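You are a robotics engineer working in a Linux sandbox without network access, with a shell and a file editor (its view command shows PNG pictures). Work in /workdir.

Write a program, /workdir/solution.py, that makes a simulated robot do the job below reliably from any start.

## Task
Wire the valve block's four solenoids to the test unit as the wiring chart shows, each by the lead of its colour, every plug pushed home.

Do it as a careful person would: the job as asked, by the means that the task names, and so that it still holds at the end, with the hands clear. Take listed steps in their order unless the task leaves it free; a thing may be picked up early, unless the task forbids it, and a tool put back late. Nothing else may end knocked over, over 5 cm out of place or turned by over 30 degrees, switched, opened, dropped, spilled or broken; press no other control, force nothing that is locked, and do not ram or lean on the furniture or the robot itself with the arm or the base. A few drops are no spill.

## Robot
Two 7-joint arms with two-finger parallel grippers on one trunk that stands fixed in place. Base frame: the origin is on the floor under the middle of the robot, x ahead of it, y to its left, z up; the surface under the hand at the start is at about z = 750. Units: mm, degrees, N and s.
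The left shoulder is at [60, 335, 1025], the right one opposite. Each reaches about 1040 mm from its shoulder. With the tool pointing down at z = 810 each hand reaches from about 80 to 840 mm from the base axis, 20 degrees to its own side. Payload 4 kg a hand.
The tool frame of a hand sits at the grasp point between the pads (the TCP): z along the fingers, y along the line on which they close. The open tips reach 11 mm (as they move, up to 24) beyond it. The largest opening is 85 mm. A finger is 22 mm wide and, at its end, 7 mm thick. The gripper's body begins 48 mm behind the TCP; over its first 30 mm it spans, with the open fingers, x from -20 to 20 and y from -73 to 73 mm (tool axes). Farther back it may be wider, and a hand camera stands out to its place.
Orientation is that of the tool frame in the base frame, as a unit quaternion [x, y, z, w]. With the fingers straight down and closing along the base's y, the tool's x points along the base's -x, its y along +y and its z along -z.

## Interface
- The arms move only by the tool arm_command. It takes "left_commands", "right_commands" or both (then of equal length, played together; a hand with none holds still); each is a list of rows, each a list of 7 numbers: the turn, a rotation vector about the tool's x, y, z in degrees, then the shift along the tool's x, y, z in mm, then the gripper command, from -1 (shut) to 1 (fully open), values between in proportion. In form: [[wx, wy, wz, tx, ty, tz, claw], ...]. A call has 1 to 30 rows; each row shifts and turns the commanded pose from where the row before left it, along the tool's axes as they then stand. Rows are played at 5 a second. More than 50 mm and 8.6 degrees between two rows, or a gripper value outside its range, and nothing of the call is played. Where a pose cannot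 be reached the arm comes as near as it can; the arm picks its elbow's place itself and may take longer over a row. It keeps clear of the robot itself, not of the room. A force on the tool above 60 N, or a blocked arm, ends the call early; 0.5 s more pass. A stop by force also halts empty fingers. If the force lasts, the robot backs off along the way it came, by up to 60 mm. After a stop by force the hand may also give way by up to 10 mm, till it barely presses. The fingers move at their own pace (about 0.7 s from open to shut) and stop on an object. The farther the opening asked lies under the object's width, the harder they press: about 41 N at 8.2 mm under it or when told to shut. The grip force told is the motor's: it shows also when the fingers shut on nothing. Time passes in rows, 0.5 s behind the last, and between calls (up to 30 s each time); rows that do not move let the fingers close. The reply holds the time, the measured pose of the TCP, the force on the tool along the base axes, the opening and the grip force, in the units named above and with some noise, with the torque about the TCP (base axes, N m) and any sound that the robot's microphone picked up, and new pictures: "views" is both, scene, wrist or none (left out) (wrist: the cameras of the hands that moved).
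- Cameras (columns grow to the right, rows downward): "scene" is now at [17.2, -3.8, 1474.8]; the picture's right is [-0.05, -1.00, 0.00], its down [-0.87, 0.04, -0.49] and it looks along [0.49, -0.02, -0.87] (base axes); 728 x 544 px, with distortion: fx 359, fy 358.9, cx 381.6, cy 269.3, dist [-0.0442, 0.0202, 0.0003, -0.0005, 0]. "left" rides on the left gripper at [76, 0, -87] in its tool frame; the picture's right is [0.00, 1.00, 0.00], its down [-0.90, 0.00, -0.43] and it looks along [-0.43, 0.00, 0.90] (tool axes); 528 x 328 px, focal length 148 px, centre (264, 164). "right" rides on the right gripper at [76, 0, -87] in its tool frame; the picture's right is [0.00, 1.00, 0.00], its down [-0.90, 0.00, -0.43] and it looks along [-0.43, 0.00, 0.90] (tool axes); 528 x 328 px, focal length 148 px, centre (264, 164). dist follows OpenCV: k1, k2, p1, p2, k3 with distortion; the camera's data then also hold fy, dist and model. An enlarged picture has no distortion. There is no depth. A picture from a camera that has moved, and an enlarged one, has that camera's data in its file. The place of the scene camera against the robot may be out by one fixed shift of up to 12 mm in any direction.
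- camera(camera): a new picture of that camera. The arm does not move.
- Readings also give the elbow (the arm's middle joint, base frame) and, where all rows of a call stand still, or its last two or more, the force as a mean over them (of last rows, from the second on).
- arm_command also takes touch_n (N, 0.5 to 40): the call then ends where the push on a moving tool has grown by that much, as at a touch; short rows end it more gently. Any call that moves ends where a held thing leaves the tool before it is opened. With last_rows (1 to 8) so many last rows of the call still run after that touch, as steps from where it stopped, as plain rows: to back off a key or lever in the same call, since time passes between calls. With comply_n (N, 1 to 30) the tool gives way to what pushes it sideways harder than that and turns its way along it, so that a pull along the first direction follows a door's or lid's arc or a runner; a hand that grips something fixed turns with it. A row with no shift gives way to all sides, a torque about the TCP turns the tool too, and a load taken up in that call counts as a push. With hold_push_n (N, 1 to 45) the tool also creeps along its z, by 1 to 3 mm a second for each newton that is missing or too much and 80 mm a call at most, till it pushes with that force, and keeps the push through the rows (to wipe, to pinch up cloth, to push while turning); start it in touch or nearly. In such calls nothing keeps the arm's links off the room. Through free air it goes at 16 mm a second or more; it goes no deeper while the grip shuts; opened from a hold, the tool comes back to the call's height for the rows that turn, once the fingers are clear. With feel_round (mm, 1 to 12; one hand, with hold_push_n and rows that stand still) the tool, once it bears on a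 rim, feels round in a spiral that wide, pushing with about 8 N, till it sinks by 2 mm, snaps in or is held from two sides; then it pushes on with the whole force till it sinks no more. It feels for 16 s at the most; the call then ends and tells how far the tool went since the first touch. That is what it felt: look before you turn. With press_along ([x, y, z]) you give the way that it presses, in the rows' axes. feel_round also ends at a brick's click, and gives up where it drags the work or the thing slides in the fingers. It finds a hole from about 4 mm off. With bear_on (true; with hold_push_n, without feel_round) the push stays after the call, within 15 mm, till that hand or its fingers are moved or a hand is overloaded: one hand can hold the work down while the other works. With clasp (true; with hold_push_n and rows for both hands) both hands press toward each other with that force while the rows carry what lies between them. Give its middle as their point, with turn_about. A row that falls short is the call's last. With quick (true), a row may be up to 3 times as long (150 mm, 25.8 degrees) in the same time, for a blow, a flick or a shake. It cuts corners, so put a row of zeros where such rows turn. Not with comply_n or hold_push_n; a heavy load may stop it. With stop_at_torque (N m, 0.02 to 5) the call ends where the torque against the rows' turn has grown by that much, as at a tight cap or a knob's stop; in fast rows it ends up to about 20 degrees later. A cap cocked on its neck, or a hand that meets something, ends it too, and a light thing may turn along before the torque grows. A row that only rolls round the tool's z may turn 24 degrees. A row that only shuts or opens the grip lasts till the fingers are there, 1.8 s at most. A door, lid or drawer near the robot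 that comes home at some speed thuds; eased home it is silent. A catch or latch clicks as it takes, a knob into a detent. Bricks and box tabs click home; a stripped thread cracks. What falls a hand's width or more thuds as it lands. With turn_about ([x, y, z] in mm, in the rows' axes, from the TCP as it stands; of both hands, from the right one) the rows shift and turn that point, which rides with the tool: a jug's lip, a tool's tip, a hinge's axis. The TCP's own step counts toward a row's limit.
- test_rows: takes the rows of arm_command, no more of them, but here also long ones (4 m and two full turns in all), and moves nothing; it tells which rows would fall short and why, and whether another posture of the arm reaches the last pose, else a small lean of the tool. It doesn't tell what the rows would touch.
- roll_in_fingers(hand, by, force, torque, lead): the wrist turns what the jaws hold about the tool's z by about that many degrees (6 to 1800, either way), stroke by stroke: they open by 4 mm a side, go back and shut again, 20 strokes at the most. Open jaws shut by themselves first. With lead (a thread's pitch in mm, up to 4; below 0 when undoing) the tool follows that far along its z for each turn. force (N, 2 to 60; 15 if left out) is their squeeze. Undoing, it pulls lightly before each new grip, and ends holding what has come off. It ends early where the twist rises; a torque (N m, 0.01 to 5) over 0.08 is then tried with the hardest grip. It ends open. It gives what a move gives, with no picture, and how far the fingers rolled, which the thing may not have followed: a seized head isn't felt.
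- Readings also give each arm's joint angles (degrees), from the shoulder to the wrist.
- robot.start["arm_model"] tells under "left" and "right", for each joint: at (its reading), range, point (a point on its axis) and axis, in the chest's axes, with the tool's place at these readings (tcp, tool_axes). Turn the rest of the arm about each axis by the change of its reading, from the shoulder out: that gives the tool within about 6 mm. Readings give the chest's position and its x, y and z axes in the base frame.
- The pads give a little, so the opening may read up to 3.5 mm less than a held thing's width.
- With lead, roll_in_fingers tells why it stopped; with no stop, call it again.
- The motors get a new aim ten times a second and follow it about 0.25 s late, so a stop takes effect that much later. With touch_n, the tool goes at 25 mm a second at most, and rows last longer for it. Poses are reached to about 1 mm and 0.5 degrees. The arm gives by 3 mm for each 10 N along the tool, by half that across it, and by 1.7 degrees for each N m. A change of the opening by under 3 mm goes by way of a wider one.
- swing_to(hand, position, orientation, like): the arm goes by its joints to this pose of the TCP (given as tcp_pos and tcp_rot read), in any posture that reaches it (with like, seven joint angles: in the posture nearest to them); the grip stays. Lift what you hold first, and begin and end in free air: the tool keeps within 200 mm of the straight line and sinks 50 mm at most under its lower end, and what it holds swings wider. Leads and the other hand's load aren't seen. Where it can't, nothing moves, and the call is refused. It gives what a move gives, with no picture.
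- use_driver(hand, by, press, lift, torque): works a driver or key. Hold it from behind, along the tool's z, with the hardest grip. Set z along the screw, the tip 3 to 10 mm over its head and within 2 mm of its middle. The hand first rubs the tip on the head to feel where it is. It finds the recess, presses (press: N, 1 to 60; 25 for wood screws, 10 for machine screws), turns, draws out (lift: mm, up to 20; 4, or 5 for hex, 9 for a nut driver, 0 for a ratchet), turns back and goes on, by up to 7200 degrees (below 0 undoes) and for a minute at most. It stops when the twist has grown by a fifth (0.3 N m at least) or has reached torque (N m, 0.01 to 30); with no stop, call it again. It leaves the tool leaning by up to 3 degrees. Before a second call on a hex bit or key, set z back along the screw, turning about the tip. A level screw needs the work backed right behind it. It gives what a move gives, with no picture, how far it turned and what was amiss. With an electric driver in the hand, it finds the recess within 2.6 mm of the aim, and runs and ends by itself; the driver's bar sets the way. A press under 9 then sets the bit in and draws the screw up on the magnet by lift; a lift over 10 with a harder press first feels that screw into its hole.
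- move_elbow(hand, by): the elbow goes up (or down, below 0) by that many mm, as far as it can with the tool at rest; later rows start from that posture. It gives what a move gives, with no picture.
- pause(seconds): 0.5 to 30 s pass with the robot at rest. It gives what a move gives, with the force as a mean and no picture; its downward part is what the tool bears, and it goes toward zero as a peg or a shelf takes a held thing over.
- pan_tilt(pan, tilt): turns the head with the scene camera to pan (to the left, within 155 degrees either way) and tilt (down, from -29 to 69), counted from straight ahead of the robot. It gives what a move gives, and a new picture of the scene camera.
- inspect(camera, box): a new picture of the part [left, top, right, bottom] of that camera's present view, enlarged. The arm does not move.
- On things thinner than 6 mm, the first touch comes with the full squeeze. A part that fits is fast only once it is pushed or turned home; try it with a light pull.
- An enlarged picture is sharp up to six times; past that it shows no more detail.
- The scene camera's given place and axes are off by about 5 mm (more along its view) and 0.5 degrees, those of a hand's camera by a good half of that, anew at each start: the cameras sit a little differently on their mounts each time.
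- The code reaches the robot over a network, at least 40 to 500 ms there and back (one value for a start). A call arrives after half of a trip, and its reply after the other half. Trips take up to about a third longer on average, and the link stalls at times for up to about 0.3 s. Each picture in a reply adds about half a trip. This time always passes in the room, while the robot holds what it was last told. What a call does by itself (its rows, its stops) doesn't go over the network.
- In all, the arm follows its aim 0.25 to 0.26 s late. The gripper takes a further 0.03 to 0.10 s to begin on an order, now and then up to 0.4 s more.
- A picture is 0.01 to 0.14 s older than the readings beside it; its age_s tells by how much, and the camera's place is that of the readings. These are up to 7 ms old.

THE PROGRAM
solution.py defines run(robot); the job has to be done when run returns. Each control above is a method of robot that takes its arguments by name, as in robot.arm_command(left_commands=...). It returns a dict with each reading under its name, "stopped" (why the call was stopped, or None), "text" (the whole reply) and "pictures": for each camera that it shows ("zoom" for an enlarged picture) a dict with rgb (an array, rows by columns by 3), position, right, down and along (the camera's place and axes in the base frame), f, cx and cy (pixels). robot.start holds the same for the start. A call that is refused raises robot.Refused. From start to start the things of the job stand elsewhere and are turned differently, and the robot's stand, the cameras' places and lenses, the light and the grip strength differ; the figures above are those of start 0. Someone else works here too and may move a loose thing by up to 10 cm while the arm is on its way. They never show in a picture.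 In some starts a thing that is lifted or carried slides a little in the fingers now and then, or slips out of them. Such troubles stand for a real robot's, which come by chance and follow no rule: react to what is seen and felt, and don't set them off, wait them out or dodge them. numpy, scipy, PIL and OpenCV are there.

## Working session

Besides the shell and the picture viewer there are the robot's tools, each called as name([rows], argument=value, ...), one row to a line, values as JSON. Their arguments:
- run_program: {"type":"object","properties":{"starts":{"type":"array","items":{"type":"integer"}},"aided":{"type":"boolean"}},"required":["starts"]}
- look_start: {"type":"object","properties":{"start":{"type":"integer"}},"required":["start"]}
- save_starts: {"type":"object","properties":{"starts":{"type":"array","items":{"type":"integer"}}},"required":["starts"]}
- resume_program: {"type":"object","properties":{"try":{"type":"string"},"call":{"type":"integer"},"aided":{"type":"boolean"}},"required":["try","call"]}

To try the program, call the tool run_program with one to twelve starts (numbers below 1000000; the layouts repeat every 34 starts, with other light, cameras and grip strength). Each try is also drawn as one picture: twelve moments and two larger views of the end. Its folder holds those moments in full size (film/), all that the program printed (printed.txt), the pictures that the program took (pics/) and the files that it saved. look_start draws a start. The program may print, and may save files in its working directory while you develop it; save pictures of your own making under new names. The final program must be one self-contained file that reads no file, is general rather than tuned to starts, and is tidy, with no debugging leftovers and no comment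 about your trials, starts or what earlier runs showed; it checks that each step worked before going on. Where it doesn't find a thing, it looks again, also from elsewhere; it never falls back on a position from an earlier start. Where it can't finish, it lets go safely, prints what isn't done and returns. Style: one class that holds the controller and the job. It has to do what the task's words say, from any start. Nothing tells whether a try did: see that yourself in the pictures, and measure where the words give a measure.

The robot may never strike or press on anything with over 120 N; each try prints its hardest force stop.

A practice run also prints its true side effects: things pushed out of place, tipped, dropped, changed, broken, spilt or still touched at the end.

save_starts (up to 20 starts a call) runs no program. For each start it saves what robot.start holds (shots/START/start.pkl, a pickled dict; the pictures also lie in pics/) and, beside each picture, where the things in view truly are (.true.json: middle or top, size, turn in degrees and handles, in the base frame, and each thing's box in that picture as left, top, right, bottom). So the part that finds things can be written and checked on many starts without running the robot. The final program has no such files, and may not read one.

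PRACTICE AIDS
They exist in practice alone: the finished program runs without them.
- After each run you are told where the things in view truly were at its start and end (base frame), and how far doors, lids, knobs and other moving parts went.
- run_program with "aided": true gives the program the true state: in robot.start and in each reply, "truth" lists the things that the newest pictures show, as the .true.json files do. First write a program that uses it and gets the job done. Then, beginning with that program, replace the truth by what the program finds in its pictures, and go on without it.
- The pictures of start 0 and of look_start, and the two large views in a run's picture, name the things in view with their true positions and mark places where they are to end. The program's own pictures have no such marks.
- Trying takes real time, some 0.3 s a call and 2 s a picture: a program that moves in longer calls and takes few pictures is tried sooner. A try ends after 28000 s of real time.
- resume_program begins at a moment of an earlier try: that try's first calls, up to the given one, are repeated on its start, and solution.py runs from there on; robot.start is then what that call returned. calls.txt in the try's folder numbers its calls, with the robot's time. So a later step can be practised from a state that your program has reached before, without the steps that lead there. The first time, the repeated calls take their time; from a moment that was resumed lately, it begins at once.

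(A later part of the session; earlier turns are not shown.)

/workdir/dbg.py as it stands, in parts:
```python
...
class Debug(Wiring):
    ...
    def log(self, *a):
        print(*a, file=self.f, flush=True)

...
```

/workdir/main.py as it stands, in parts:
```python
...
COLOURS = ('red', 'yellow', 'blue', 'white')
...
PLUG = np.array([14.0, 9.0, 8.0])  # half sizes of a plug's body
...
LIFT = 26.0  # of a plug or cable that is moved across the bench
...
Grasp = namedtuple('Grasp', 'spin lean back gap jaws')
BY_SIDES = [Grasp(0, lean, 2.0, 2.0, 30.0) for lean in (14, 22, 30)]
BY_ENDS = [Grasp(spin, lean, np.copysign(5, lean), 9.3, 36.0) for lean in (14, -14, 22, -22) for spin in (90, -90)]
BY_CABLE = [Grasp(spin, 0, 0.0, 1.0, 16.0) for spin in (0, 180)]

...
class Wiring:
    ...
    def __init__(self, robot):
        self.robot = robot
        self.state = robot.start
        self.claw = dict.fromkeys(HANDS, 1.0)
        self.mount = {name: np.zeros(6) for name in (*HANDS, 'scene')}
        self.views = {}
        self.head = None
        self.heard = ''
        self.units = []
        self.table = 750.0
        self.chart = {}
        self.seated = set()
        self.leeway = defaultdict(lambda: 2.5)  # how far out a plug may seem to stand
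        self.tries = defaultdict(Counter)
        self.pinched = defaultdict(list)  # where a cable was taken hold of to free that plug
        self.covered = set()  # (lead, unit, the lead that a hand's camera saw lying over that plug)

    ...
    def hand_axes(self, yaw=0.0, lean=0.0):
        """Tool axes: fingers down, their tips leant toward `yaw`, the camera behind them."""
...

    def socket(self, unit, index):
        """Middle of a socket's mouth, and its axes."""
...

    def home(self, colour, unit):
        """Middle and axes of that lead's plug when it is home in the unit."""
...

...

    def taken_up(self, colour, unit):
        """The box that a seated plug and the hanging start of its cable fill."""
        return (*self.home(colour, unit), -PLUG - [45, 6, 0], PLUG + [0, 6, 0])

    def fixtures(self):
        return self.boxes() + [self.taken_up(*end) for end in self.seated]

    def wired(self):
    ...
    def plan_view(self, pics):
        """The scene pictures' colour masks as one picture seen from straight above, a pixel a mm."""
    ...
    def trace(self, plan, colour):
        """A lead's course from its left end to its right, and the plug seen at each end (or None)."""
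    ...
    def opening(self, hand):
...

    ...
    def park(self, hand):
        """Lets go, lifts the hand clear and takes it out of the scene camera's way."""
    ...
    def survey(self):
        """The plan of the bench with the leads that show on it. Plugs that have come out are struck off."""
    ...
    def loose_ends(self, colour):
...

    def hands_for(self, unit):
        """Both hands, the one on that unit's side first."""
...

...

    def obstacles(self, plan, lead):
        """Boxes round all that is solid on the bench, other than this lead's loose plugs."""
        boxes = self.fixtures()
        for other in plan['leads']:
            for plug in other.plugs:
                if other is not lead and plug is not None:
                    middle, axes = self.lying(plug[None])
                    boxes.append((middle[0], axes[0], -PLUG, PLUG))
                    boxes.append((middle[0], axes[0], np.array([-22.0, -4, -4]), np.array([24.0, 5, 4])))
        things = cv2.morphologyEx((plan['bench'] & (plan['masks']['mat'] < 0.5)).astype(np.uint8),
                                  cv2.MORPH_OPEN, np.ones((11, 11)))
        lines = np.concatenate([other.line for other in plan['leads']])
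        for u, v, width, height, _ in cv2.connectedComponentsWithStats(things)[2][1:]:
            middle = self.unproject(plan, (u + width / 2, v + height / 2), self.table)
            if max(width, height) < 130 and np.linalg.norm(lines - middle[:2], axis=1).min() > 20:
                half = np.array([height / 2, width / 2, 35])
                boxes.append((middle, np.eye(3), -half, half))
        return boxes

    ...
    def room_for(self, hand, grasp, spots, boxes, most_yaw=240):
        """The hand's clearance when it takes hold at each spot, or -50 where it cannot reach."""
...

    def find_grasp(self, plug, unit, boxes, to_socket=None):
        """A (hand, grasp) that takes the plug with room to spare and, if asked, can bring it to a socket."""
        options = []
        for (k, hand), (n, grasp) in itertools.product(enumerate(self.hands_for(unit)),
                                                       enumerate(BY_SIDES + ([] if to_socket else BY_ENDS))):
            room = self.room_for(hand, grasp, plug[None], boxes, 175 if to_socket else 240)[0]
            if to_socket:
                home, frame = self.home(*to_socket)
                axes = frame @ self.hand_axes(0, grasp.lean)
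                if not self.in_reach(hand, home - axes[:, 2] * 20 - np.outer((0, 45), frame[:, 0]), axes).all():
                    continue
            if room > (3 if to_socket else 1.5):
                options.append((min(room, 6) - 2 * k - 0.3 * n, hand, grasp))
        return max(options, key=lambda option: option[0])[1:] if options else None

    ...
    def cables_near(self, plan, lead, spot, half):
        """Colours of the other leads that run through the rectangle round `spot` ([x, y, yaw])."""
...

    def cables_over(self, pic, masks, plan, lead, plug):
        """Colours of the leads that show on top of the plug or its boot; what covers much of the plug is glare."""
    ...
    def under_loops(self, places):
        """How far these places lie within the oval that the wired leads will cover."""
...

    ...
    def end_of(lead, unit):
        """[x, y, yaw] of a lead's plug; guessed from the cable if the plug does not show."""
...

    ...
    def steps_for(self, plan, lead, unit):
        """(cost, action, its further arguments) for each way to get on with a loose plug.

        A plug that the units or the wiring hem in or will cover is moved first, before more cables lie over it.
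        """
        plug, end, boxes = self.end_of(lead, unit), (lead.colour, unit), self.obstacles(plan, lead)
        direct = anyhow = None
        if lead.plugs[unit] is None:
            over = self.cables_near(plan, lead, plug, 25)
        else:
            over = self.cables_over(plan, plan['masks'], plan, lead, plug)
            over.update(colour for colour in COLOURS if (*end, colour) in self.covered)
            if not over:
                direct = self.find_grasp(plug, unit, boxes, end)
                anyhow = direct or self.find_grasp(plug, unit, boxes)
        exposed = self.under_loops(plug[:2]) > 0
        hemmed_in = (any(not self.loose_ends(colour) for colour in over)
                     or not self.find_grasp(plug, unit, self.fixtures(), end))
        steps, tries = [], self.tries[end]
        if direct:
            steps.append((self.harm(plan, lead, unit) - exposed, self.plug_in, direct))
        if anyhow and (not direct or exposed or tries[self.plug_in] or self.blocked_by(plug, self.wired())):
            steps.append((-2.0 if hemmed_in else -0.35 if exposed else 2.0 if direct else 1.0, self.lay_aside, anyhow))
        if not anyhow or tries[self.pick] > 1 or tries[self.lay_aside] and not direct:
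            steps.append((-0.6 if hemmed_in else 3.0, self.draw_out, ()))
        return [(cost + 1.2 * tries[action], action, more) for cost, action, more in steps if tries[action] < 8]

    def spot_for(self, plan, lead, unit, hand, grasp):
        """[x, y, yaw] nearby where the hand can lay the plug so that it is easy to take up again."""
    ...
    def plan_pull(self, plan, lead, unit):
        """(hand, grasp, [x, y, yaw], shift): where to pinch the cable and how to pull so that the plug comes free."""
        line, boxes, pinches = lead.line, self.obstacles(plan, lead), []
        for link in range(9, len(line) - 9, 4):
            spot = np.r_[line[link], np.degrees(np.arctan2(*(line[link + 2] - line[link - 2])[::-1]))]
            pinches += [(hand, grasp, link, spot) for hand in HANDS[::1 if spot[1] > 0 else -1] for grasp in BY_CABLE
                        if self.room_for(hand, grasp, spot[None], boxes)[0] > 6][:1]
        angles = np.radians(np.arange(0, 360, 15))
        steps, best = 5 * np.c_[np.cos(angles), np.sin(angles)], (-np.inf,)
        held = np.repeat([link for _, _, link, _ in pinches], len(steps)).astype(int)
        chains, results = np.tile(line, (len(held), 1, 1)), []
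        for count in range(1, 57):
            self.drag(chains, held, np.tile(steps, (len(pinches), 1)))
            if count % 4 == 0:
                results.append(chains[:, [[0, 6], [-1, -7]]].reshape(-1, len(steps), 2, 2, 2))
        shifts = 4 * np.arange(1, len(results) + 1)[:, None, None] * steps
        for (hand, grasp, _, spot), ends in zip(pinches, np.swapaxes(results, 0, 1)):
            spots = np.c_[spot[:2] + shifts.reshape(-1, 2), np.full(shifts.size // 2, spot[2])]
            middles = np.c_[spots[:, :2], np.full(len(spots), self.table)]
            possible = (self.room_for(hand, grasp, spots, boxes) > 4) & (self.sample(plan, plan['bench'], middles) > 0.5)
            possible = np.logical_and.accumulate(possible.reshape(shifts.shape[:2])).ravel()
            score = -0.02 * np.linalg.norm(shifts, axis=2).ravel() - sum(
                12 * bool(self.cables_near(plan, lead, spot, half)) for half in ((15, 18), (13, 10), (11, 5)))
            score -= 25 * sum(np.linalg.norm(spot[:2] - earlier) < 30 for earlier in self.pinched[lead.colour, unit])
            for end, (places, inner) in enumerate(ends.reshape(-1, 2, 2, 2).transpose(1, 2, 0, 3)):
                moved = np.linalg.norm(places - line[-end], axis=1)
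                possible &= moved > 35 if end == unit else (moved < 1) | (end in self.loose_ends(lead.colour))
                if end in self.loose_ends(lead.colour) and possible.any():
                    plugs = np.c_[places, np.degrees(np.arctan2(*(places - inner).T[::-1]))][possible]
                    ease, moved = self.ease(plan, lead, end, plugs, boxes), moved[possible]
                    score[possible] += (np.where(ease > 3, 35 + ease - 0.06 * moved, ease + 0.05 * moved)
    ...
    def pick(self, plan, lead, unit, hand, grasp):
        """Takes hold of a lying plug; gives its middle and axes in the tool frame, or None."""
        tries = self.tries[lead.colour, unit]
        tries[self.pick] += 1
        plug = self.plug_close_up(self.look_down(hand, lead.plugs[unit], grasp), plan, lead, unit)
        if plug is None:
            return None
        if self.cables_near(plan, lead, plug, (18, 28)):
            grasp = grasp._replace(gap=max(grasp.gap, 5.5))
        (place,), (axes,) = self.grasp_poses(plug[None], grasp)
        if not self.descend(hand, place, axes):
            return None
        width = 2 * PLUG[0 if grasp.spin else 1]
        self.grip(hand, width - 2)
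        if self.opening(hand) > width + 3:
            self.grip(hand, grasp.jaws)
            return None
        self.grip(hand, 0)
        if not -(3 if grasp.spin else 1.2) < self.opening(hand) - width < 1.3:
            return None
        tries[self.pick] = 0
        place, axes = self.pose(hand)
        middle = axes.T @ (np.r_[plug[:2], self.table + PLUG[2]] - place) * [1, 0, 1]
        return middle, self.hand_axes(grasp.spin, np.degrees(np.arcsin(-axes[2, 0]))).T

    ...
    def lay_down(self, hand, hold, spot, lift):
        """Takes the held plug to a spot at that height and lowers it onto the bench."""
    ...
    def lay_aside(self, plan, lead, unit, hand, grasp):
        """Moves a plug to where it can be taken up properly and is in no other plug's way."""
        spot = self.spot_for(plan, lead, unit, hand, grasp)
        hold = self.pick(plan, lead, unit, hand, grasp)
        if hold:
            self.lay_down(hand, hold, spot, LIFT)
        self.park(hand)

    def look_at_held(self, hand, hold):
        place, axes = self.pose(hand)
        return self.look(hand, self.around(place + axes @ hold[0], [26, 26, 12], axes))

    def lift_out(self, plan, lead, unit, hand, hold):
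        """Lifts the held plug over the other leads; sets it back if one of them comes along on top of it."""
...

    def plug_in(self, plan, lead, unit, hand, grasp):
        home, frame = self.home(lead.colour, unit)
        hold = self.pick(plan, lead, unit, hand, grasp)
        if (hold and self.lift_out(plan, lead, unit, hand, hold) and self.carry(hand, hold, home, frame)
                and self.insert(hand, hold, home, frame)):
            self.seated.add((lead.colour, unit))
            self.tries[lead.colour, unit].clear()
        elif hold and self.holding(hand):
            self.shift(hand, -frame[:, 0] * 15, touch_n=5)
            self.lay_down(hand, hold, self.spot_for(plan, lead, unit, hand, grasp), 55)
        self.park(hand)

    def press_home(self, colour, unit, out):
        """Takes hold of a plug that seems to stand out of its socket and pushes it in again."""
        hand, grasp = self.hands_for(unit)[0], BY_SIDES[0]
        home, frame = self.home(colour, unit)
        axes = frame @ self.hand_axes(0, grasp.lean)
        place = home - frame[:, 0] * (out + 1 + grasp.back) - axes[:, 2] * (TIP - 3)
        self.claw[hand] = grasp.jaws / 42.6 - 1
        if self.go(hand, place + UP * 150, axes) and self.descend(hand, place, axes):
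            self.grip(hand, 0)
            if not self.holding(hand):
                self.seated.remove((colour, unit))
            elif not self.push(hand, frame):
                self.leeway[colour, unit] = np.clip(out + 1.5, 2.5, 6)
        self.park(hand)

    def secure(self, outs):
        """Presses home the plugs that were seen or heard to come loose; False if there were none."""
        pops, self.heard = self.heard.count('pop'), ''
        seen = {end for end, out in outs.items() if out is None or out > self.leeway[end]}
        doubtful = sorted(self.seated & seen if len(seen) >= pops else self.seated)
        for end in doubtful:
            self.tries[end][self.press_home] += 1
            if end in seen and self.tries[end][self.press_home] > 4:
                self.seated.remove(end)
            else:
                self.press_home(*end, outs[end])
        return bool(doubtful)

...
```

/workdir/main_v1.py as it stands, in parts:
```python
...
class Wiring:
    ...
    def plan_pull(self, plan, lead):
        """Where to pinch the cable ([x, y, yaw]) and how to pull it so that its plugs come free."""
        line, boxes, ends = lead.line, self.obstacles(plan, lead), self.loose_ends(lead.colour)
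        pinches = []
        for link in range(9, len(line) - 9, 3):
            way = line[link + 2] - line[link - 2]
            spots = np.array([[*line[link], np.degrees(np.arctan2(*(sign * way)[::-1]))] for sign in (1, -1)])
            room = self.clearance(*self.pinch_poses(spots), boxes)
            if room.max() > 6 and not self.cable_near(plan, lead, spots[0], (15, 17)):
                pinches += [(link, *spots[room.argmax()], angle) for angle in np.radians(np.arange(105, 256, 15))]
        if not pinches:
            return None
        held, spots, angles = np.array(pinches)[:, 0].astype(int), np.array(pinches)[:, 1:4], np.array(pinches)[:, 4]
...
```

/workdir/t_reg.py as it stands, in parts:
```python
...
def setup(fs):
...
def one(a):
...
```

View /workdir/v/b.png

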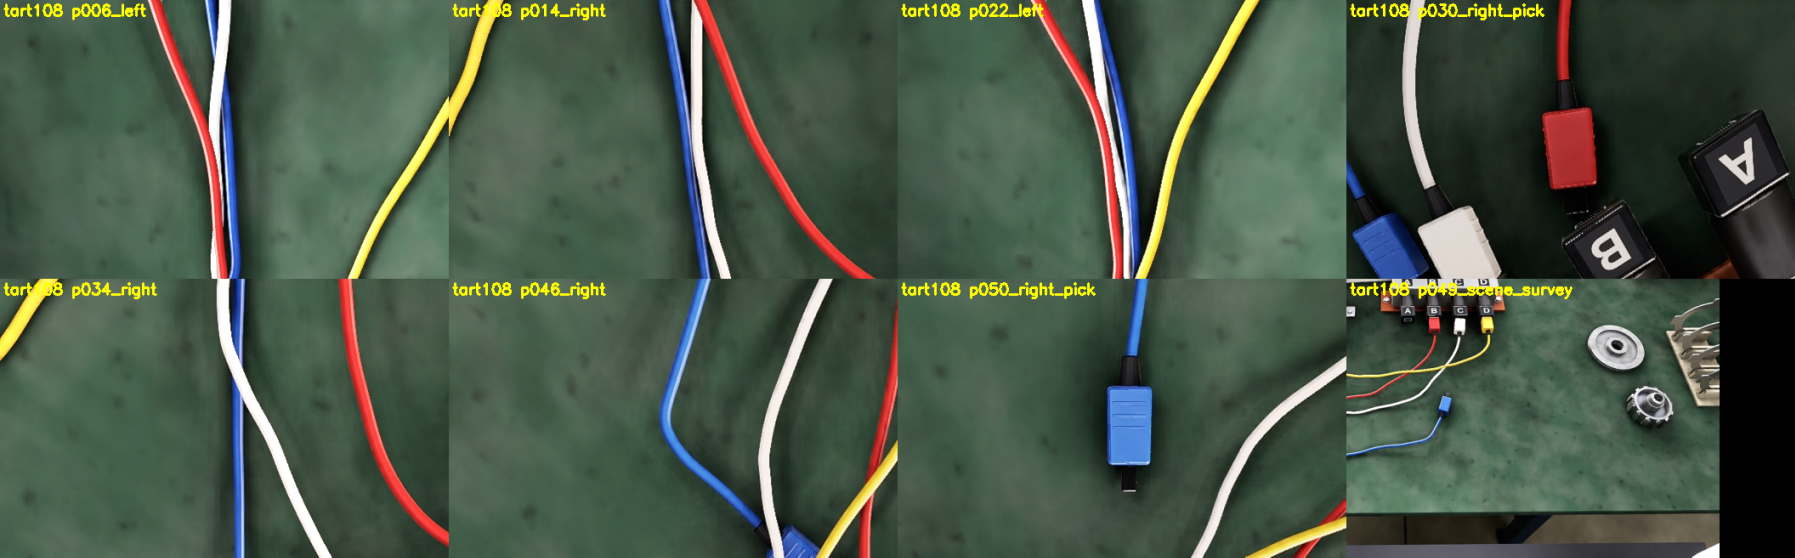

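```bash
cd /workdir && grep -lE "out \[.*[ \[](1|2)[],]" runs/01[2-48]*/log.txt runs/02[01]*/log.txt | while read f; do echo $f; grep -E "out \[(.*[ ])?(1|2)[],]" $f | sed 's/.*\(plan[0-9]*\).* out/\1/' | tr '\n' ' '; echo; done; python - <<'EOF'
s=open('main.py').read()
def rep(a,b,n=1):
    global s
    assert s.count(a)==n,(a,s.count(a))
    s=s.replace(a,b)
rep('''BY_CABLE = [''','''TO_ROLL = [[Grasp(spin, way * 35 * np.sign(spin), 0.0, 7.8, 36.0) for spin in (90, -90)] for way in (1, -1)]
BY_CABLE = [''')
rep('''        self.leeway = defaultdict(lambda: 2.5)''','''        self.on_edge = set()
        self.leeway = defaultdict(lambda: 0.5)''')
# grasp search
rep('''    def find_grasp(self, plug, unit, boxes, to_socket=None):
        """A (hand, grasp) that takes the plug with room to spare and, if asked, can bring it to a socket."""
        options = []
        for (k, hand), (n, grasp) in itertools.product(enumerate(self.hands_for(unit)),
                                                       enumerate(BY_SIDES + ([] if to_socket else BY_ENDS))):
''','''    def find_grasp(self, plug, unit, boxes, grasps, to_socket=None):
        """A (hand, grasp) that takes the plug with room to spare and, if asked, can bring it to a socket."""
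        options = []
        for (k, hand), (n, grasp) in itertools.product(enumerate(self.hands_for(unit)), enumerate(grasps)):
''')
a=s.index("        plug, end, boxes = self.end_of(lead, unit)")
b=s.index("        if direct:\n")
s=s[:a]+'''        plug, end, boxes = self.end_of(lead, unit), (lead.colour, unit), self.obstacles(plan, lead)
        steps, tries = [], self.tries[end]
        direct = anyhow = rolling = None
        if lead.plugs[unit] is None:
            over = self.cables_near(plan, lead, plug, 25)
        else:
            over = self.cables_over(plan, plan['masks'], plan, lead, plug)
            over.update(colour for colour in COLOURS if (*end, colour) in self.covered)
            if not over:
                if end in self.on_edge:
                    rolling = self.find_grasp(plug, unit, boxes, TO_ROLL[tries[self.roll_flat] % 2])
                else:
                    direct = self.find_grasp(plug, unit, boxes, BY_SIDES, end)
                anyhow = direct or self.find_grasp(plug, unit, boxes, BY_SIDES + BY_ENDS)
        exposed = self.under_loops(plug[:2]) > 0
        hemmed_in = (any(not self.loose_ends(colour) for colour in over)
                     or not self.find_grasp(plug, unit, self.fixtures(), BY_SIDES, end))
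        if rolling:
            steps.append((-2.5, self.roll_flat, rolling))
'''+s[b:]
rep('''        if not -(3 if grasp.spin else 1.2) < self.opening(hand) - width < 1.3:
            return None
''','''        if not -3 < self.opening(hand) - width < 1.3:
            return None
        if not grasp.spin:
            flat = self.opening(hand) > PLUG[1] + PLUG[2]
            (self.on_edge.discard if flat else self.on_edge.add)((lead.colour, unit))
''')
rep('''    def look_at_held(self''','''    def roll_flat(self, plan, lead, unit, hand, grasp):
        """Takes a plug that lies on its narrow side by its ends, and sets it down rolled onto a broad one."""
        rolled = grasp._replace(lean=-grasp.lean)
        spot = self.spot_for(plan, lead, unit, hand, rolled)
        hold = self.pick(plan, lead, unit, hand, grasp)
        if hold:
            self.lay_down(hand, (hold[0], self.hand_axes(rolled.spin, rolled.lean).T), spot, LIFT)
            self.on_edge.discard((lead.colour, unit))
        self.park(hand)

    def look_at_held(self''')
rep('''        hold = self.pick(plan, lead, unit, hand, grasp)
        if (hold and self.lift_out(''','''        hold = self.pick(plan, lead, unit, hand, grasp)
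        if (lead.colour, unit) in self.on_edge:
            hold = None
        if (hold and self.lift_out(''')
# pulls
rep('''                12 * bool(self.cables_near(plan, lead, spot, half)) for half in ((15, 18), (13, 10), (11, 5)))''',
    '''                cost * bool(self.cables_near(plan, lead, spot, half))
                for cost, half in ((12, (15, 18)), (40, (13, 10)), (30, (11, 5))))''')
rep('''    def taken_up(self, colour, unit):
        """The box that a seated plug and the hanging start of its cable fill."""
        return (*self.home(colour, unit), -PLUG - [45, 6, 0], PLUG + [0, 6, 0])

    def fixtures(self):
        return self.boxes() + [self.taken_up(*end) for end in self.seated]
''','''    def taken_up(self, colour, unit, tail=45):
        """The box that a seated plug and the hanging start of its cable fill."""
        return (*self.home(colour, unit), -PLUG - [tail, 6, 0], PLUG + [0, 6, 0])

    def fixtures(self, tail=45):
        return self.boxes() + [self.taken_up(*end, tail) for end in self.seated]
''')
rep('''    def obstacles(self, plan, lead):''','''    def obstacles(self, plan, lead, tail=45):''')
rep("        boxes = self.fixtures()\n","        boxes = self.fixtures(tail)\n")
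rep('''        line, boxes, pinches = lead.line, self.obstacles(plan, lead), []
''','''        line, pinches = lead.line, []
        boxes, solid = self.obstacles(plan, lead), self.obstacles(plan, lead, 15)
''')
rep("if self.room_for(hand, grasp, spot[None], boxes)[0] > 6][:1]","if self.room_for(hand, grasp, spot[None], solid)[0] > 6][:1]")
rep("possible = (self.room_for(hand, grasp, spots, boxes) > 4)","possible = (self.room_for(hand, grasp, spots, solid) > 4)")
rep("for link in range(9, len(line) - 9, 4):","for link in range(9, len(line) - 9, 3):")
# final check
rep('''self.leeway[colour, unit] = np.clip(out + 1.5, 2.5, 6)''','''self.leeway[colour, unit] = np.clip(out + 1, 0.5, 4)''')
rep('''        seen = {end for end, out in outs.items() if out is None or out > self.leeway[end]}
''','''        for_now = 2.0 * any(self.loose_ends(colour) for colour in COLOURS)
        seen = {end for end, out in outs.items() if out is None or out > self.leeway[end] + for_now}
''')
open('main.py','w').write(s)
d=open('dbg.py').read()
d=d.replace('''    def plug_in(self''','''    def roll_flat(self, plan, lead, unit, hand, grasp):
        self.story.append(f'roll-{lead.colour[0]}{unit}'); self.log('ROLL'); super().roll_flat(plan, lead, unit, hand, grasp)

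    def plug_in(self''')
open('dbg.py','w').write(d)
EOF
cat > t_pull.py <<'EOF'
from t_reg import *
import time
for a in sys.argv[1:]:
    D,n,c,u=a.split(':'); n=int(n)
    w,pics=setup([f'runs/{D}/p{k:03d}_scene_survey.pkl' for k in (n-1,n)])
    plan=w.plan_view(pics); leads={k:w.trace(plan,k) for k in COLOURS}; plan['leads']=[l for l in leads.values() if l]
    t=time.time(); r=w.plan_pull(plan,leads[c],int(u))
    print(a,r and (r[0],r[1].spin,r[2].round(),r[3].round(),[w.cables_near(plan,leads[c],r[2],h) for h in ((15,18),(13,10))]),round(time.time()-t,1))
EOF
OMP_NUM_THREADS=1 python t_pull.py 022_start108:5:blue:1 022_start108:13:blue:1 022_start108:33:blue:1 022_start108:41:blue:1 021_start108:53:blue:1 021_start108:64:blue:1 021_start108:32:red:1
```

```text
runs/012_start42/log.txt
plan034 [-2, -2, 1, -1] 
runs/012_start44/log.txt
plan061 [0, None, -1, 1, 0, 1] 
runs/012_start51/log.txt
plan049 [-1, -1, -1, -1, -1, 1, -2] plan055 [0, 0, -1, -1, -1, 1, -1] plan061 [-1, 0, -1, -1, -1, 1, 0] plan064 [-1, -1, -1, -1, 0, 1, -1] plan070 [0, -1, -1, -1, 0, 1, -1] plan073 [1, 0, -1, -1, -1, 1, -1] plan079 [1, -1, -1, 1, -1, -1, -1] plan082 [3, -1, -1, 2, 0, -1, -1] plan084 [0, 0, -1, 2, -1, -1, 0] plan087 [1, -1, -1, 2, 0, -1, -1] plan090 [0, 0, -1, 2, -1, -1, -1] plan097 [0, 1, 0, None, 1, 1, 0] plan099 [-1, -1, -1, 0, 1, -1] plan102 [1, -1, -1, 0, 1, -2] plan111 [0, -2, -1, 1] 
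runs/014_start77/log.txt
plan038 [-1, -2, -2, 2, -2] plan042 [-1, -2, -2, 1, -2, -2] plan045 [-1, -2, -2, 1, -2, -2] 
022_start108:5:blue:1 ('right', 0, array([ 447., -167.,  -47.]), array([-70., 121.,   0.]), [[], []]) 1.3
022_start108:13:blue:1 ('right', 0, array([ 440., -149.,  -69.]), array([-60., 104.,   0.]), [[], []]) 1.7
022_start108:33:blue:1 ('right', 0, array([ 452., -164.,  -10.]), array([-85.,  85.,   0.]), [[], []]) 1.6
022_start108:41:blue:1 ('left', 180, array([302.,  52., -90.]), array([16., 58.,  0.]), [[], []]) 1.2
021_start108:53:blue:1 ('right', 0, array([495., -20., -37.]), array([-99.,  99.,   0.]), [[], []]) 1.0
021_start108:64:blue:1 ('left', 0, array([462.,   9., -29.]), array([-113.,  113.,    0.]), [[], []]) 1.4
021_start108:32:red:1 ('right', 0, array([418., -65., -97.]), array([  0., 140.,   0.]), [[], []]) 1.8
```

```bash
cd /workdir && cat > e_roll.py <<'EOF'

_wire0 = Debug.wire
def _tipped(self):
    for colour, unit, way in (('red', 0, 0), ('yellow', 1, 1), ('blue', 0, 0), ('blue', 0, 0), ('white', 1, 0)):
        plan = self.survey()
        lead = next(l for l in plan['leads'] if l.colour == colour)
        g = lead.plugs[unit] is not None and self.find_grasp(lead.plugs[unit], unit, self.obstacles(plan, lead), TO_ROLL[way])
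        if g: self.roll_flat(plan, lead, unit, *g)
    self.story.append('||')
    _wire0(self)
Debug.wire = _tipped
EOF
cat main.py dbg.py e_roll.py > solution.py && python -c "import solution"
```

```text
(no output)
```

run_program(starts=[107,117], aided=true)

```text
start 107: the program ran to its end; ended at 643 s after 329 calls; force stops 0; side effects: none; picture: runs/023_start107/film.png
truly, at the start (base frame, mm): red lead middle [236.0, 8.0, 753.0]; red plug middle [238.0, 256.0, 758.0], turned 0.0 degrees; red plug middle [234.0, -240.0, 758.0], turned 180.0 degrees; yellow lead middle [315.0, -93.0, 753.0]; yellow plug middle [289.0, 154.0, 758.0], turned 6.0 degrees; yellow plug middle [342.0, -340.0, 758.0], turned -174.0 degrees; blue lead middle [358.0, -12.0, 753.0]; blue plug middle [332.0, 234.0, 758.0], turned 6.0 degrees; blue plug middle [384.0, -259.0, 758.0], turned -174.0 degrees; white lead middle [445.0, -149.0, 753.0]; white plug middle [431.0, 98.0, 758.0], turned 3.0 degrees; white plug middle [460.0, -397.0, 758.0], turned -177.0 degrees; wiring chart middle [754.0, -75.0, 883.0], turned -88.0 degrees; apply piston middle [495.0, -573.0, 757.0], turned -90.0 degrees; splined hub middle [370.0, -590.0, 774.0], turned -90.0 degrees; planet pinion middle [500.0, 350.0, 760.0], turned -90.0 degrees
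truly, at the end (base frame, mm): red lead middle [427.0, -58.0, 774.0]; red plug middle [522.0, 112.0, 792.0], turned -88.0 degrees; red plug middle [522.0, -236.0, 792.0], turned -90.0 degrees; yellow lead middle [448.0, -132.0, 782.0]; yellow plug middle [522.0, 64.0, 792.0], turned -90.0 degrees; yellow plug middle [522.0, -332.0, 793.0], turned -90.0 degrees; blue lead middle [409.0, -56.0, 770.0]; blue plug middle [522.0, 16.0, 793.0], turned -91.0 degrees; blue plug middle [522.0, -187.0, 792.0], turned -91.0 degrees; white lead middle [407.0, -147.0, 766.0]; white plug middle [522.0, -32.0, 792.0], turned -90.0 degrees; white plug middle [522.0, -284.0, 791.0], turned -90.0 degrees; pinion washer middle [375.0, 480.0, 762.0], turned -90.0 degrees; needle bearing middle [435.0, 480.0, 760.0], turned -90.0 degrees; splined hub middle [370.0, -590.0, 774.0], turned -90.0 degrees; planet carrier middle [445.0, 615.0, 786.0], turned -90.0 degrees
seated 8 elbow 1254.6 roll-r0 roll-y1 roll-b0 LOST roll-b0 || aside-b1 aside-w0E w0 r0 y0 b1 b0 w1 r1@30 y1

start 117: the program ran to its end; ended at 631 s after 324 calls; force stops 0; side effects: none; picture: runs/023_start117/film.png
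truly, at the start (base frame, mm): red lead middle [401.0, 1.0, 754.0]; red plug middle [404.0, 247.0, 758.0], turned -3.0 degrees; red plug middle [377.0, -242.0, 758.0], turned 167.0 degrees; yellow lead middle [383.0, -102.0, 753.0]; yellow plug middle [342.0, 140.0, 758.0], turned 5.0 degrees; yellow plug middle [407.0, -343.0, 758.0], turned 175.0 degrees; blue lead middle [497.0, -180.0, 754.0]; blue plug middle [542.0, 64.0, 758.0], turned -10.0 degrees; blue plug middle [450.0, -423.0, 758.0], turned 169.0 degrees; white lead middle [506.0, -75.0, 753.0]; white plug middle [465.0, 155.0, 758.0], turned -5.0 degrees; white plug middle [540.0, -304.0, 758.0], turned 170.0 degrees; splined hub middle [420.0, -590.0, 774.0], turned -90.0 degrees; apply piston middle [545.0, -573.0, 757.0], turned -90.0 degrees
truly, at the end (base frame, mm): red lead middle [488.0, -81.0, 777.0]; red plug middle [572.0, 112.0, 792.0], turned -89.0 degrees; red plug middle [572.0, -236.0, 792.0], turned -89.0 degrees; yellow lead middle [497.0, -129.0, 778.0]; yellow plug middle [572.0, 63.0, 792.0], turned -88.0 degrees; yellow plug middle [572.0, -331.0, 792.0], turned -92.0 degrees; blue lead middle [453.0, -101.0, 767.0]; blue plug middle [572.0, 16.0, 792.0], turned -89.0 degrees; blue plug middle [572.0, -188.0, 792.0], turned -89.0 degrees; white lead middle [462.0, -132.0, 767.0]; white plug middle [572.0, -32.0, 793.0], turned -90.0 degrees; white plug middle [572.0, -283.0, 792.0], turned -92.0 degrees; pinion washer middle [425.0, 480.0, 762.0], turned -90.0 degrees; pin cap middle [370.0, 480.0, 755.0], turned -90.0 degrees; splined hub middle [420.0, -590.0, 774.0], turned -90.0 degrees; pinion washer middle [425.0, 420.0, 762.0], turned -90.0 degrees
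seated 8 elbow 1227.3 roll-r0 roll-y1 roll-w1 || aside-b0E w1 b0 y0 r1 y1 b1 aside-r0E w0 r0 dip5
```

```bash
cd /workdir && cp main.py solution.py; ls runs | tail -3
```

```text
022_start108
023_start107
023_start117
```

```bash
cd /workdir; ls; ls runs | tail -30; wc -l main.py dbg.py e_roll.py; cat e_roll.py
```

```text
base.py
collect1.py
dbg.py
dev_cal.py
dev_cal2.py
dev_col.py
dev_rim.py
e1.py
e_pitch.py
e_roll.py
e_tail.py
exp.py
geo.py
main.py
main_v1.py
main_v2.py
main_v3.py
main_v4.py
main_v5.py
mont.py
obs.pkl
pics
resume.py
runs
sheet.py
shots
solution.py
start0
story.py
t_boot.py
t_colstat.py
t_crop.py
t_crop2.py
t_dbg.py
t_hand.py
t_inhand.py
t_inhand2.py
t_list.py
t_ov.py
t_pick.py
t_plan.py
t_pull.py
t_reg.py
t_seat.py
t_survey.py
t_tab.py
t_top.py
t_x.py
t_zone.py
v
014_start87
015_start82
016_start82
017_start82
018_start68
018_start74
018_start78
018_start81
018_start82
018_start85
018_start86
018_start87
019_start74
020_start102
020_start103
021_start104
021_start105
021_start106
021_start107
021_start108
021_start109
021_start110
021_start111
021_start112
021_start113
021_start114
021_start115
022_start108
023_start107
023_start117
 1167 main.py
  156 dbg.py
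   11 e_roll.py
 1334 total

_wire0 = Debug.wire
def _tipped(self):
    for colour, unit, way in (('red', 0, 0), ('yellow', 1, 1), ('blue', 0, 0), ('blue', 0, 0), ('white', 1, 0)):
        plan = self.survey()
        lead = next(l for l in plan['leads'] if l.colour == colour)
        g = lead.plugs[unit] is not None and self.find_grasp(lead.plugs[unit], unit, self.obstacles(plan, lead), TO_ROLL[way])
        if g: self.roll_flat(plan, lead, unit, *g)
    self.story.append('||')
    _wire0(self)
Debug.wire = _tipped
```

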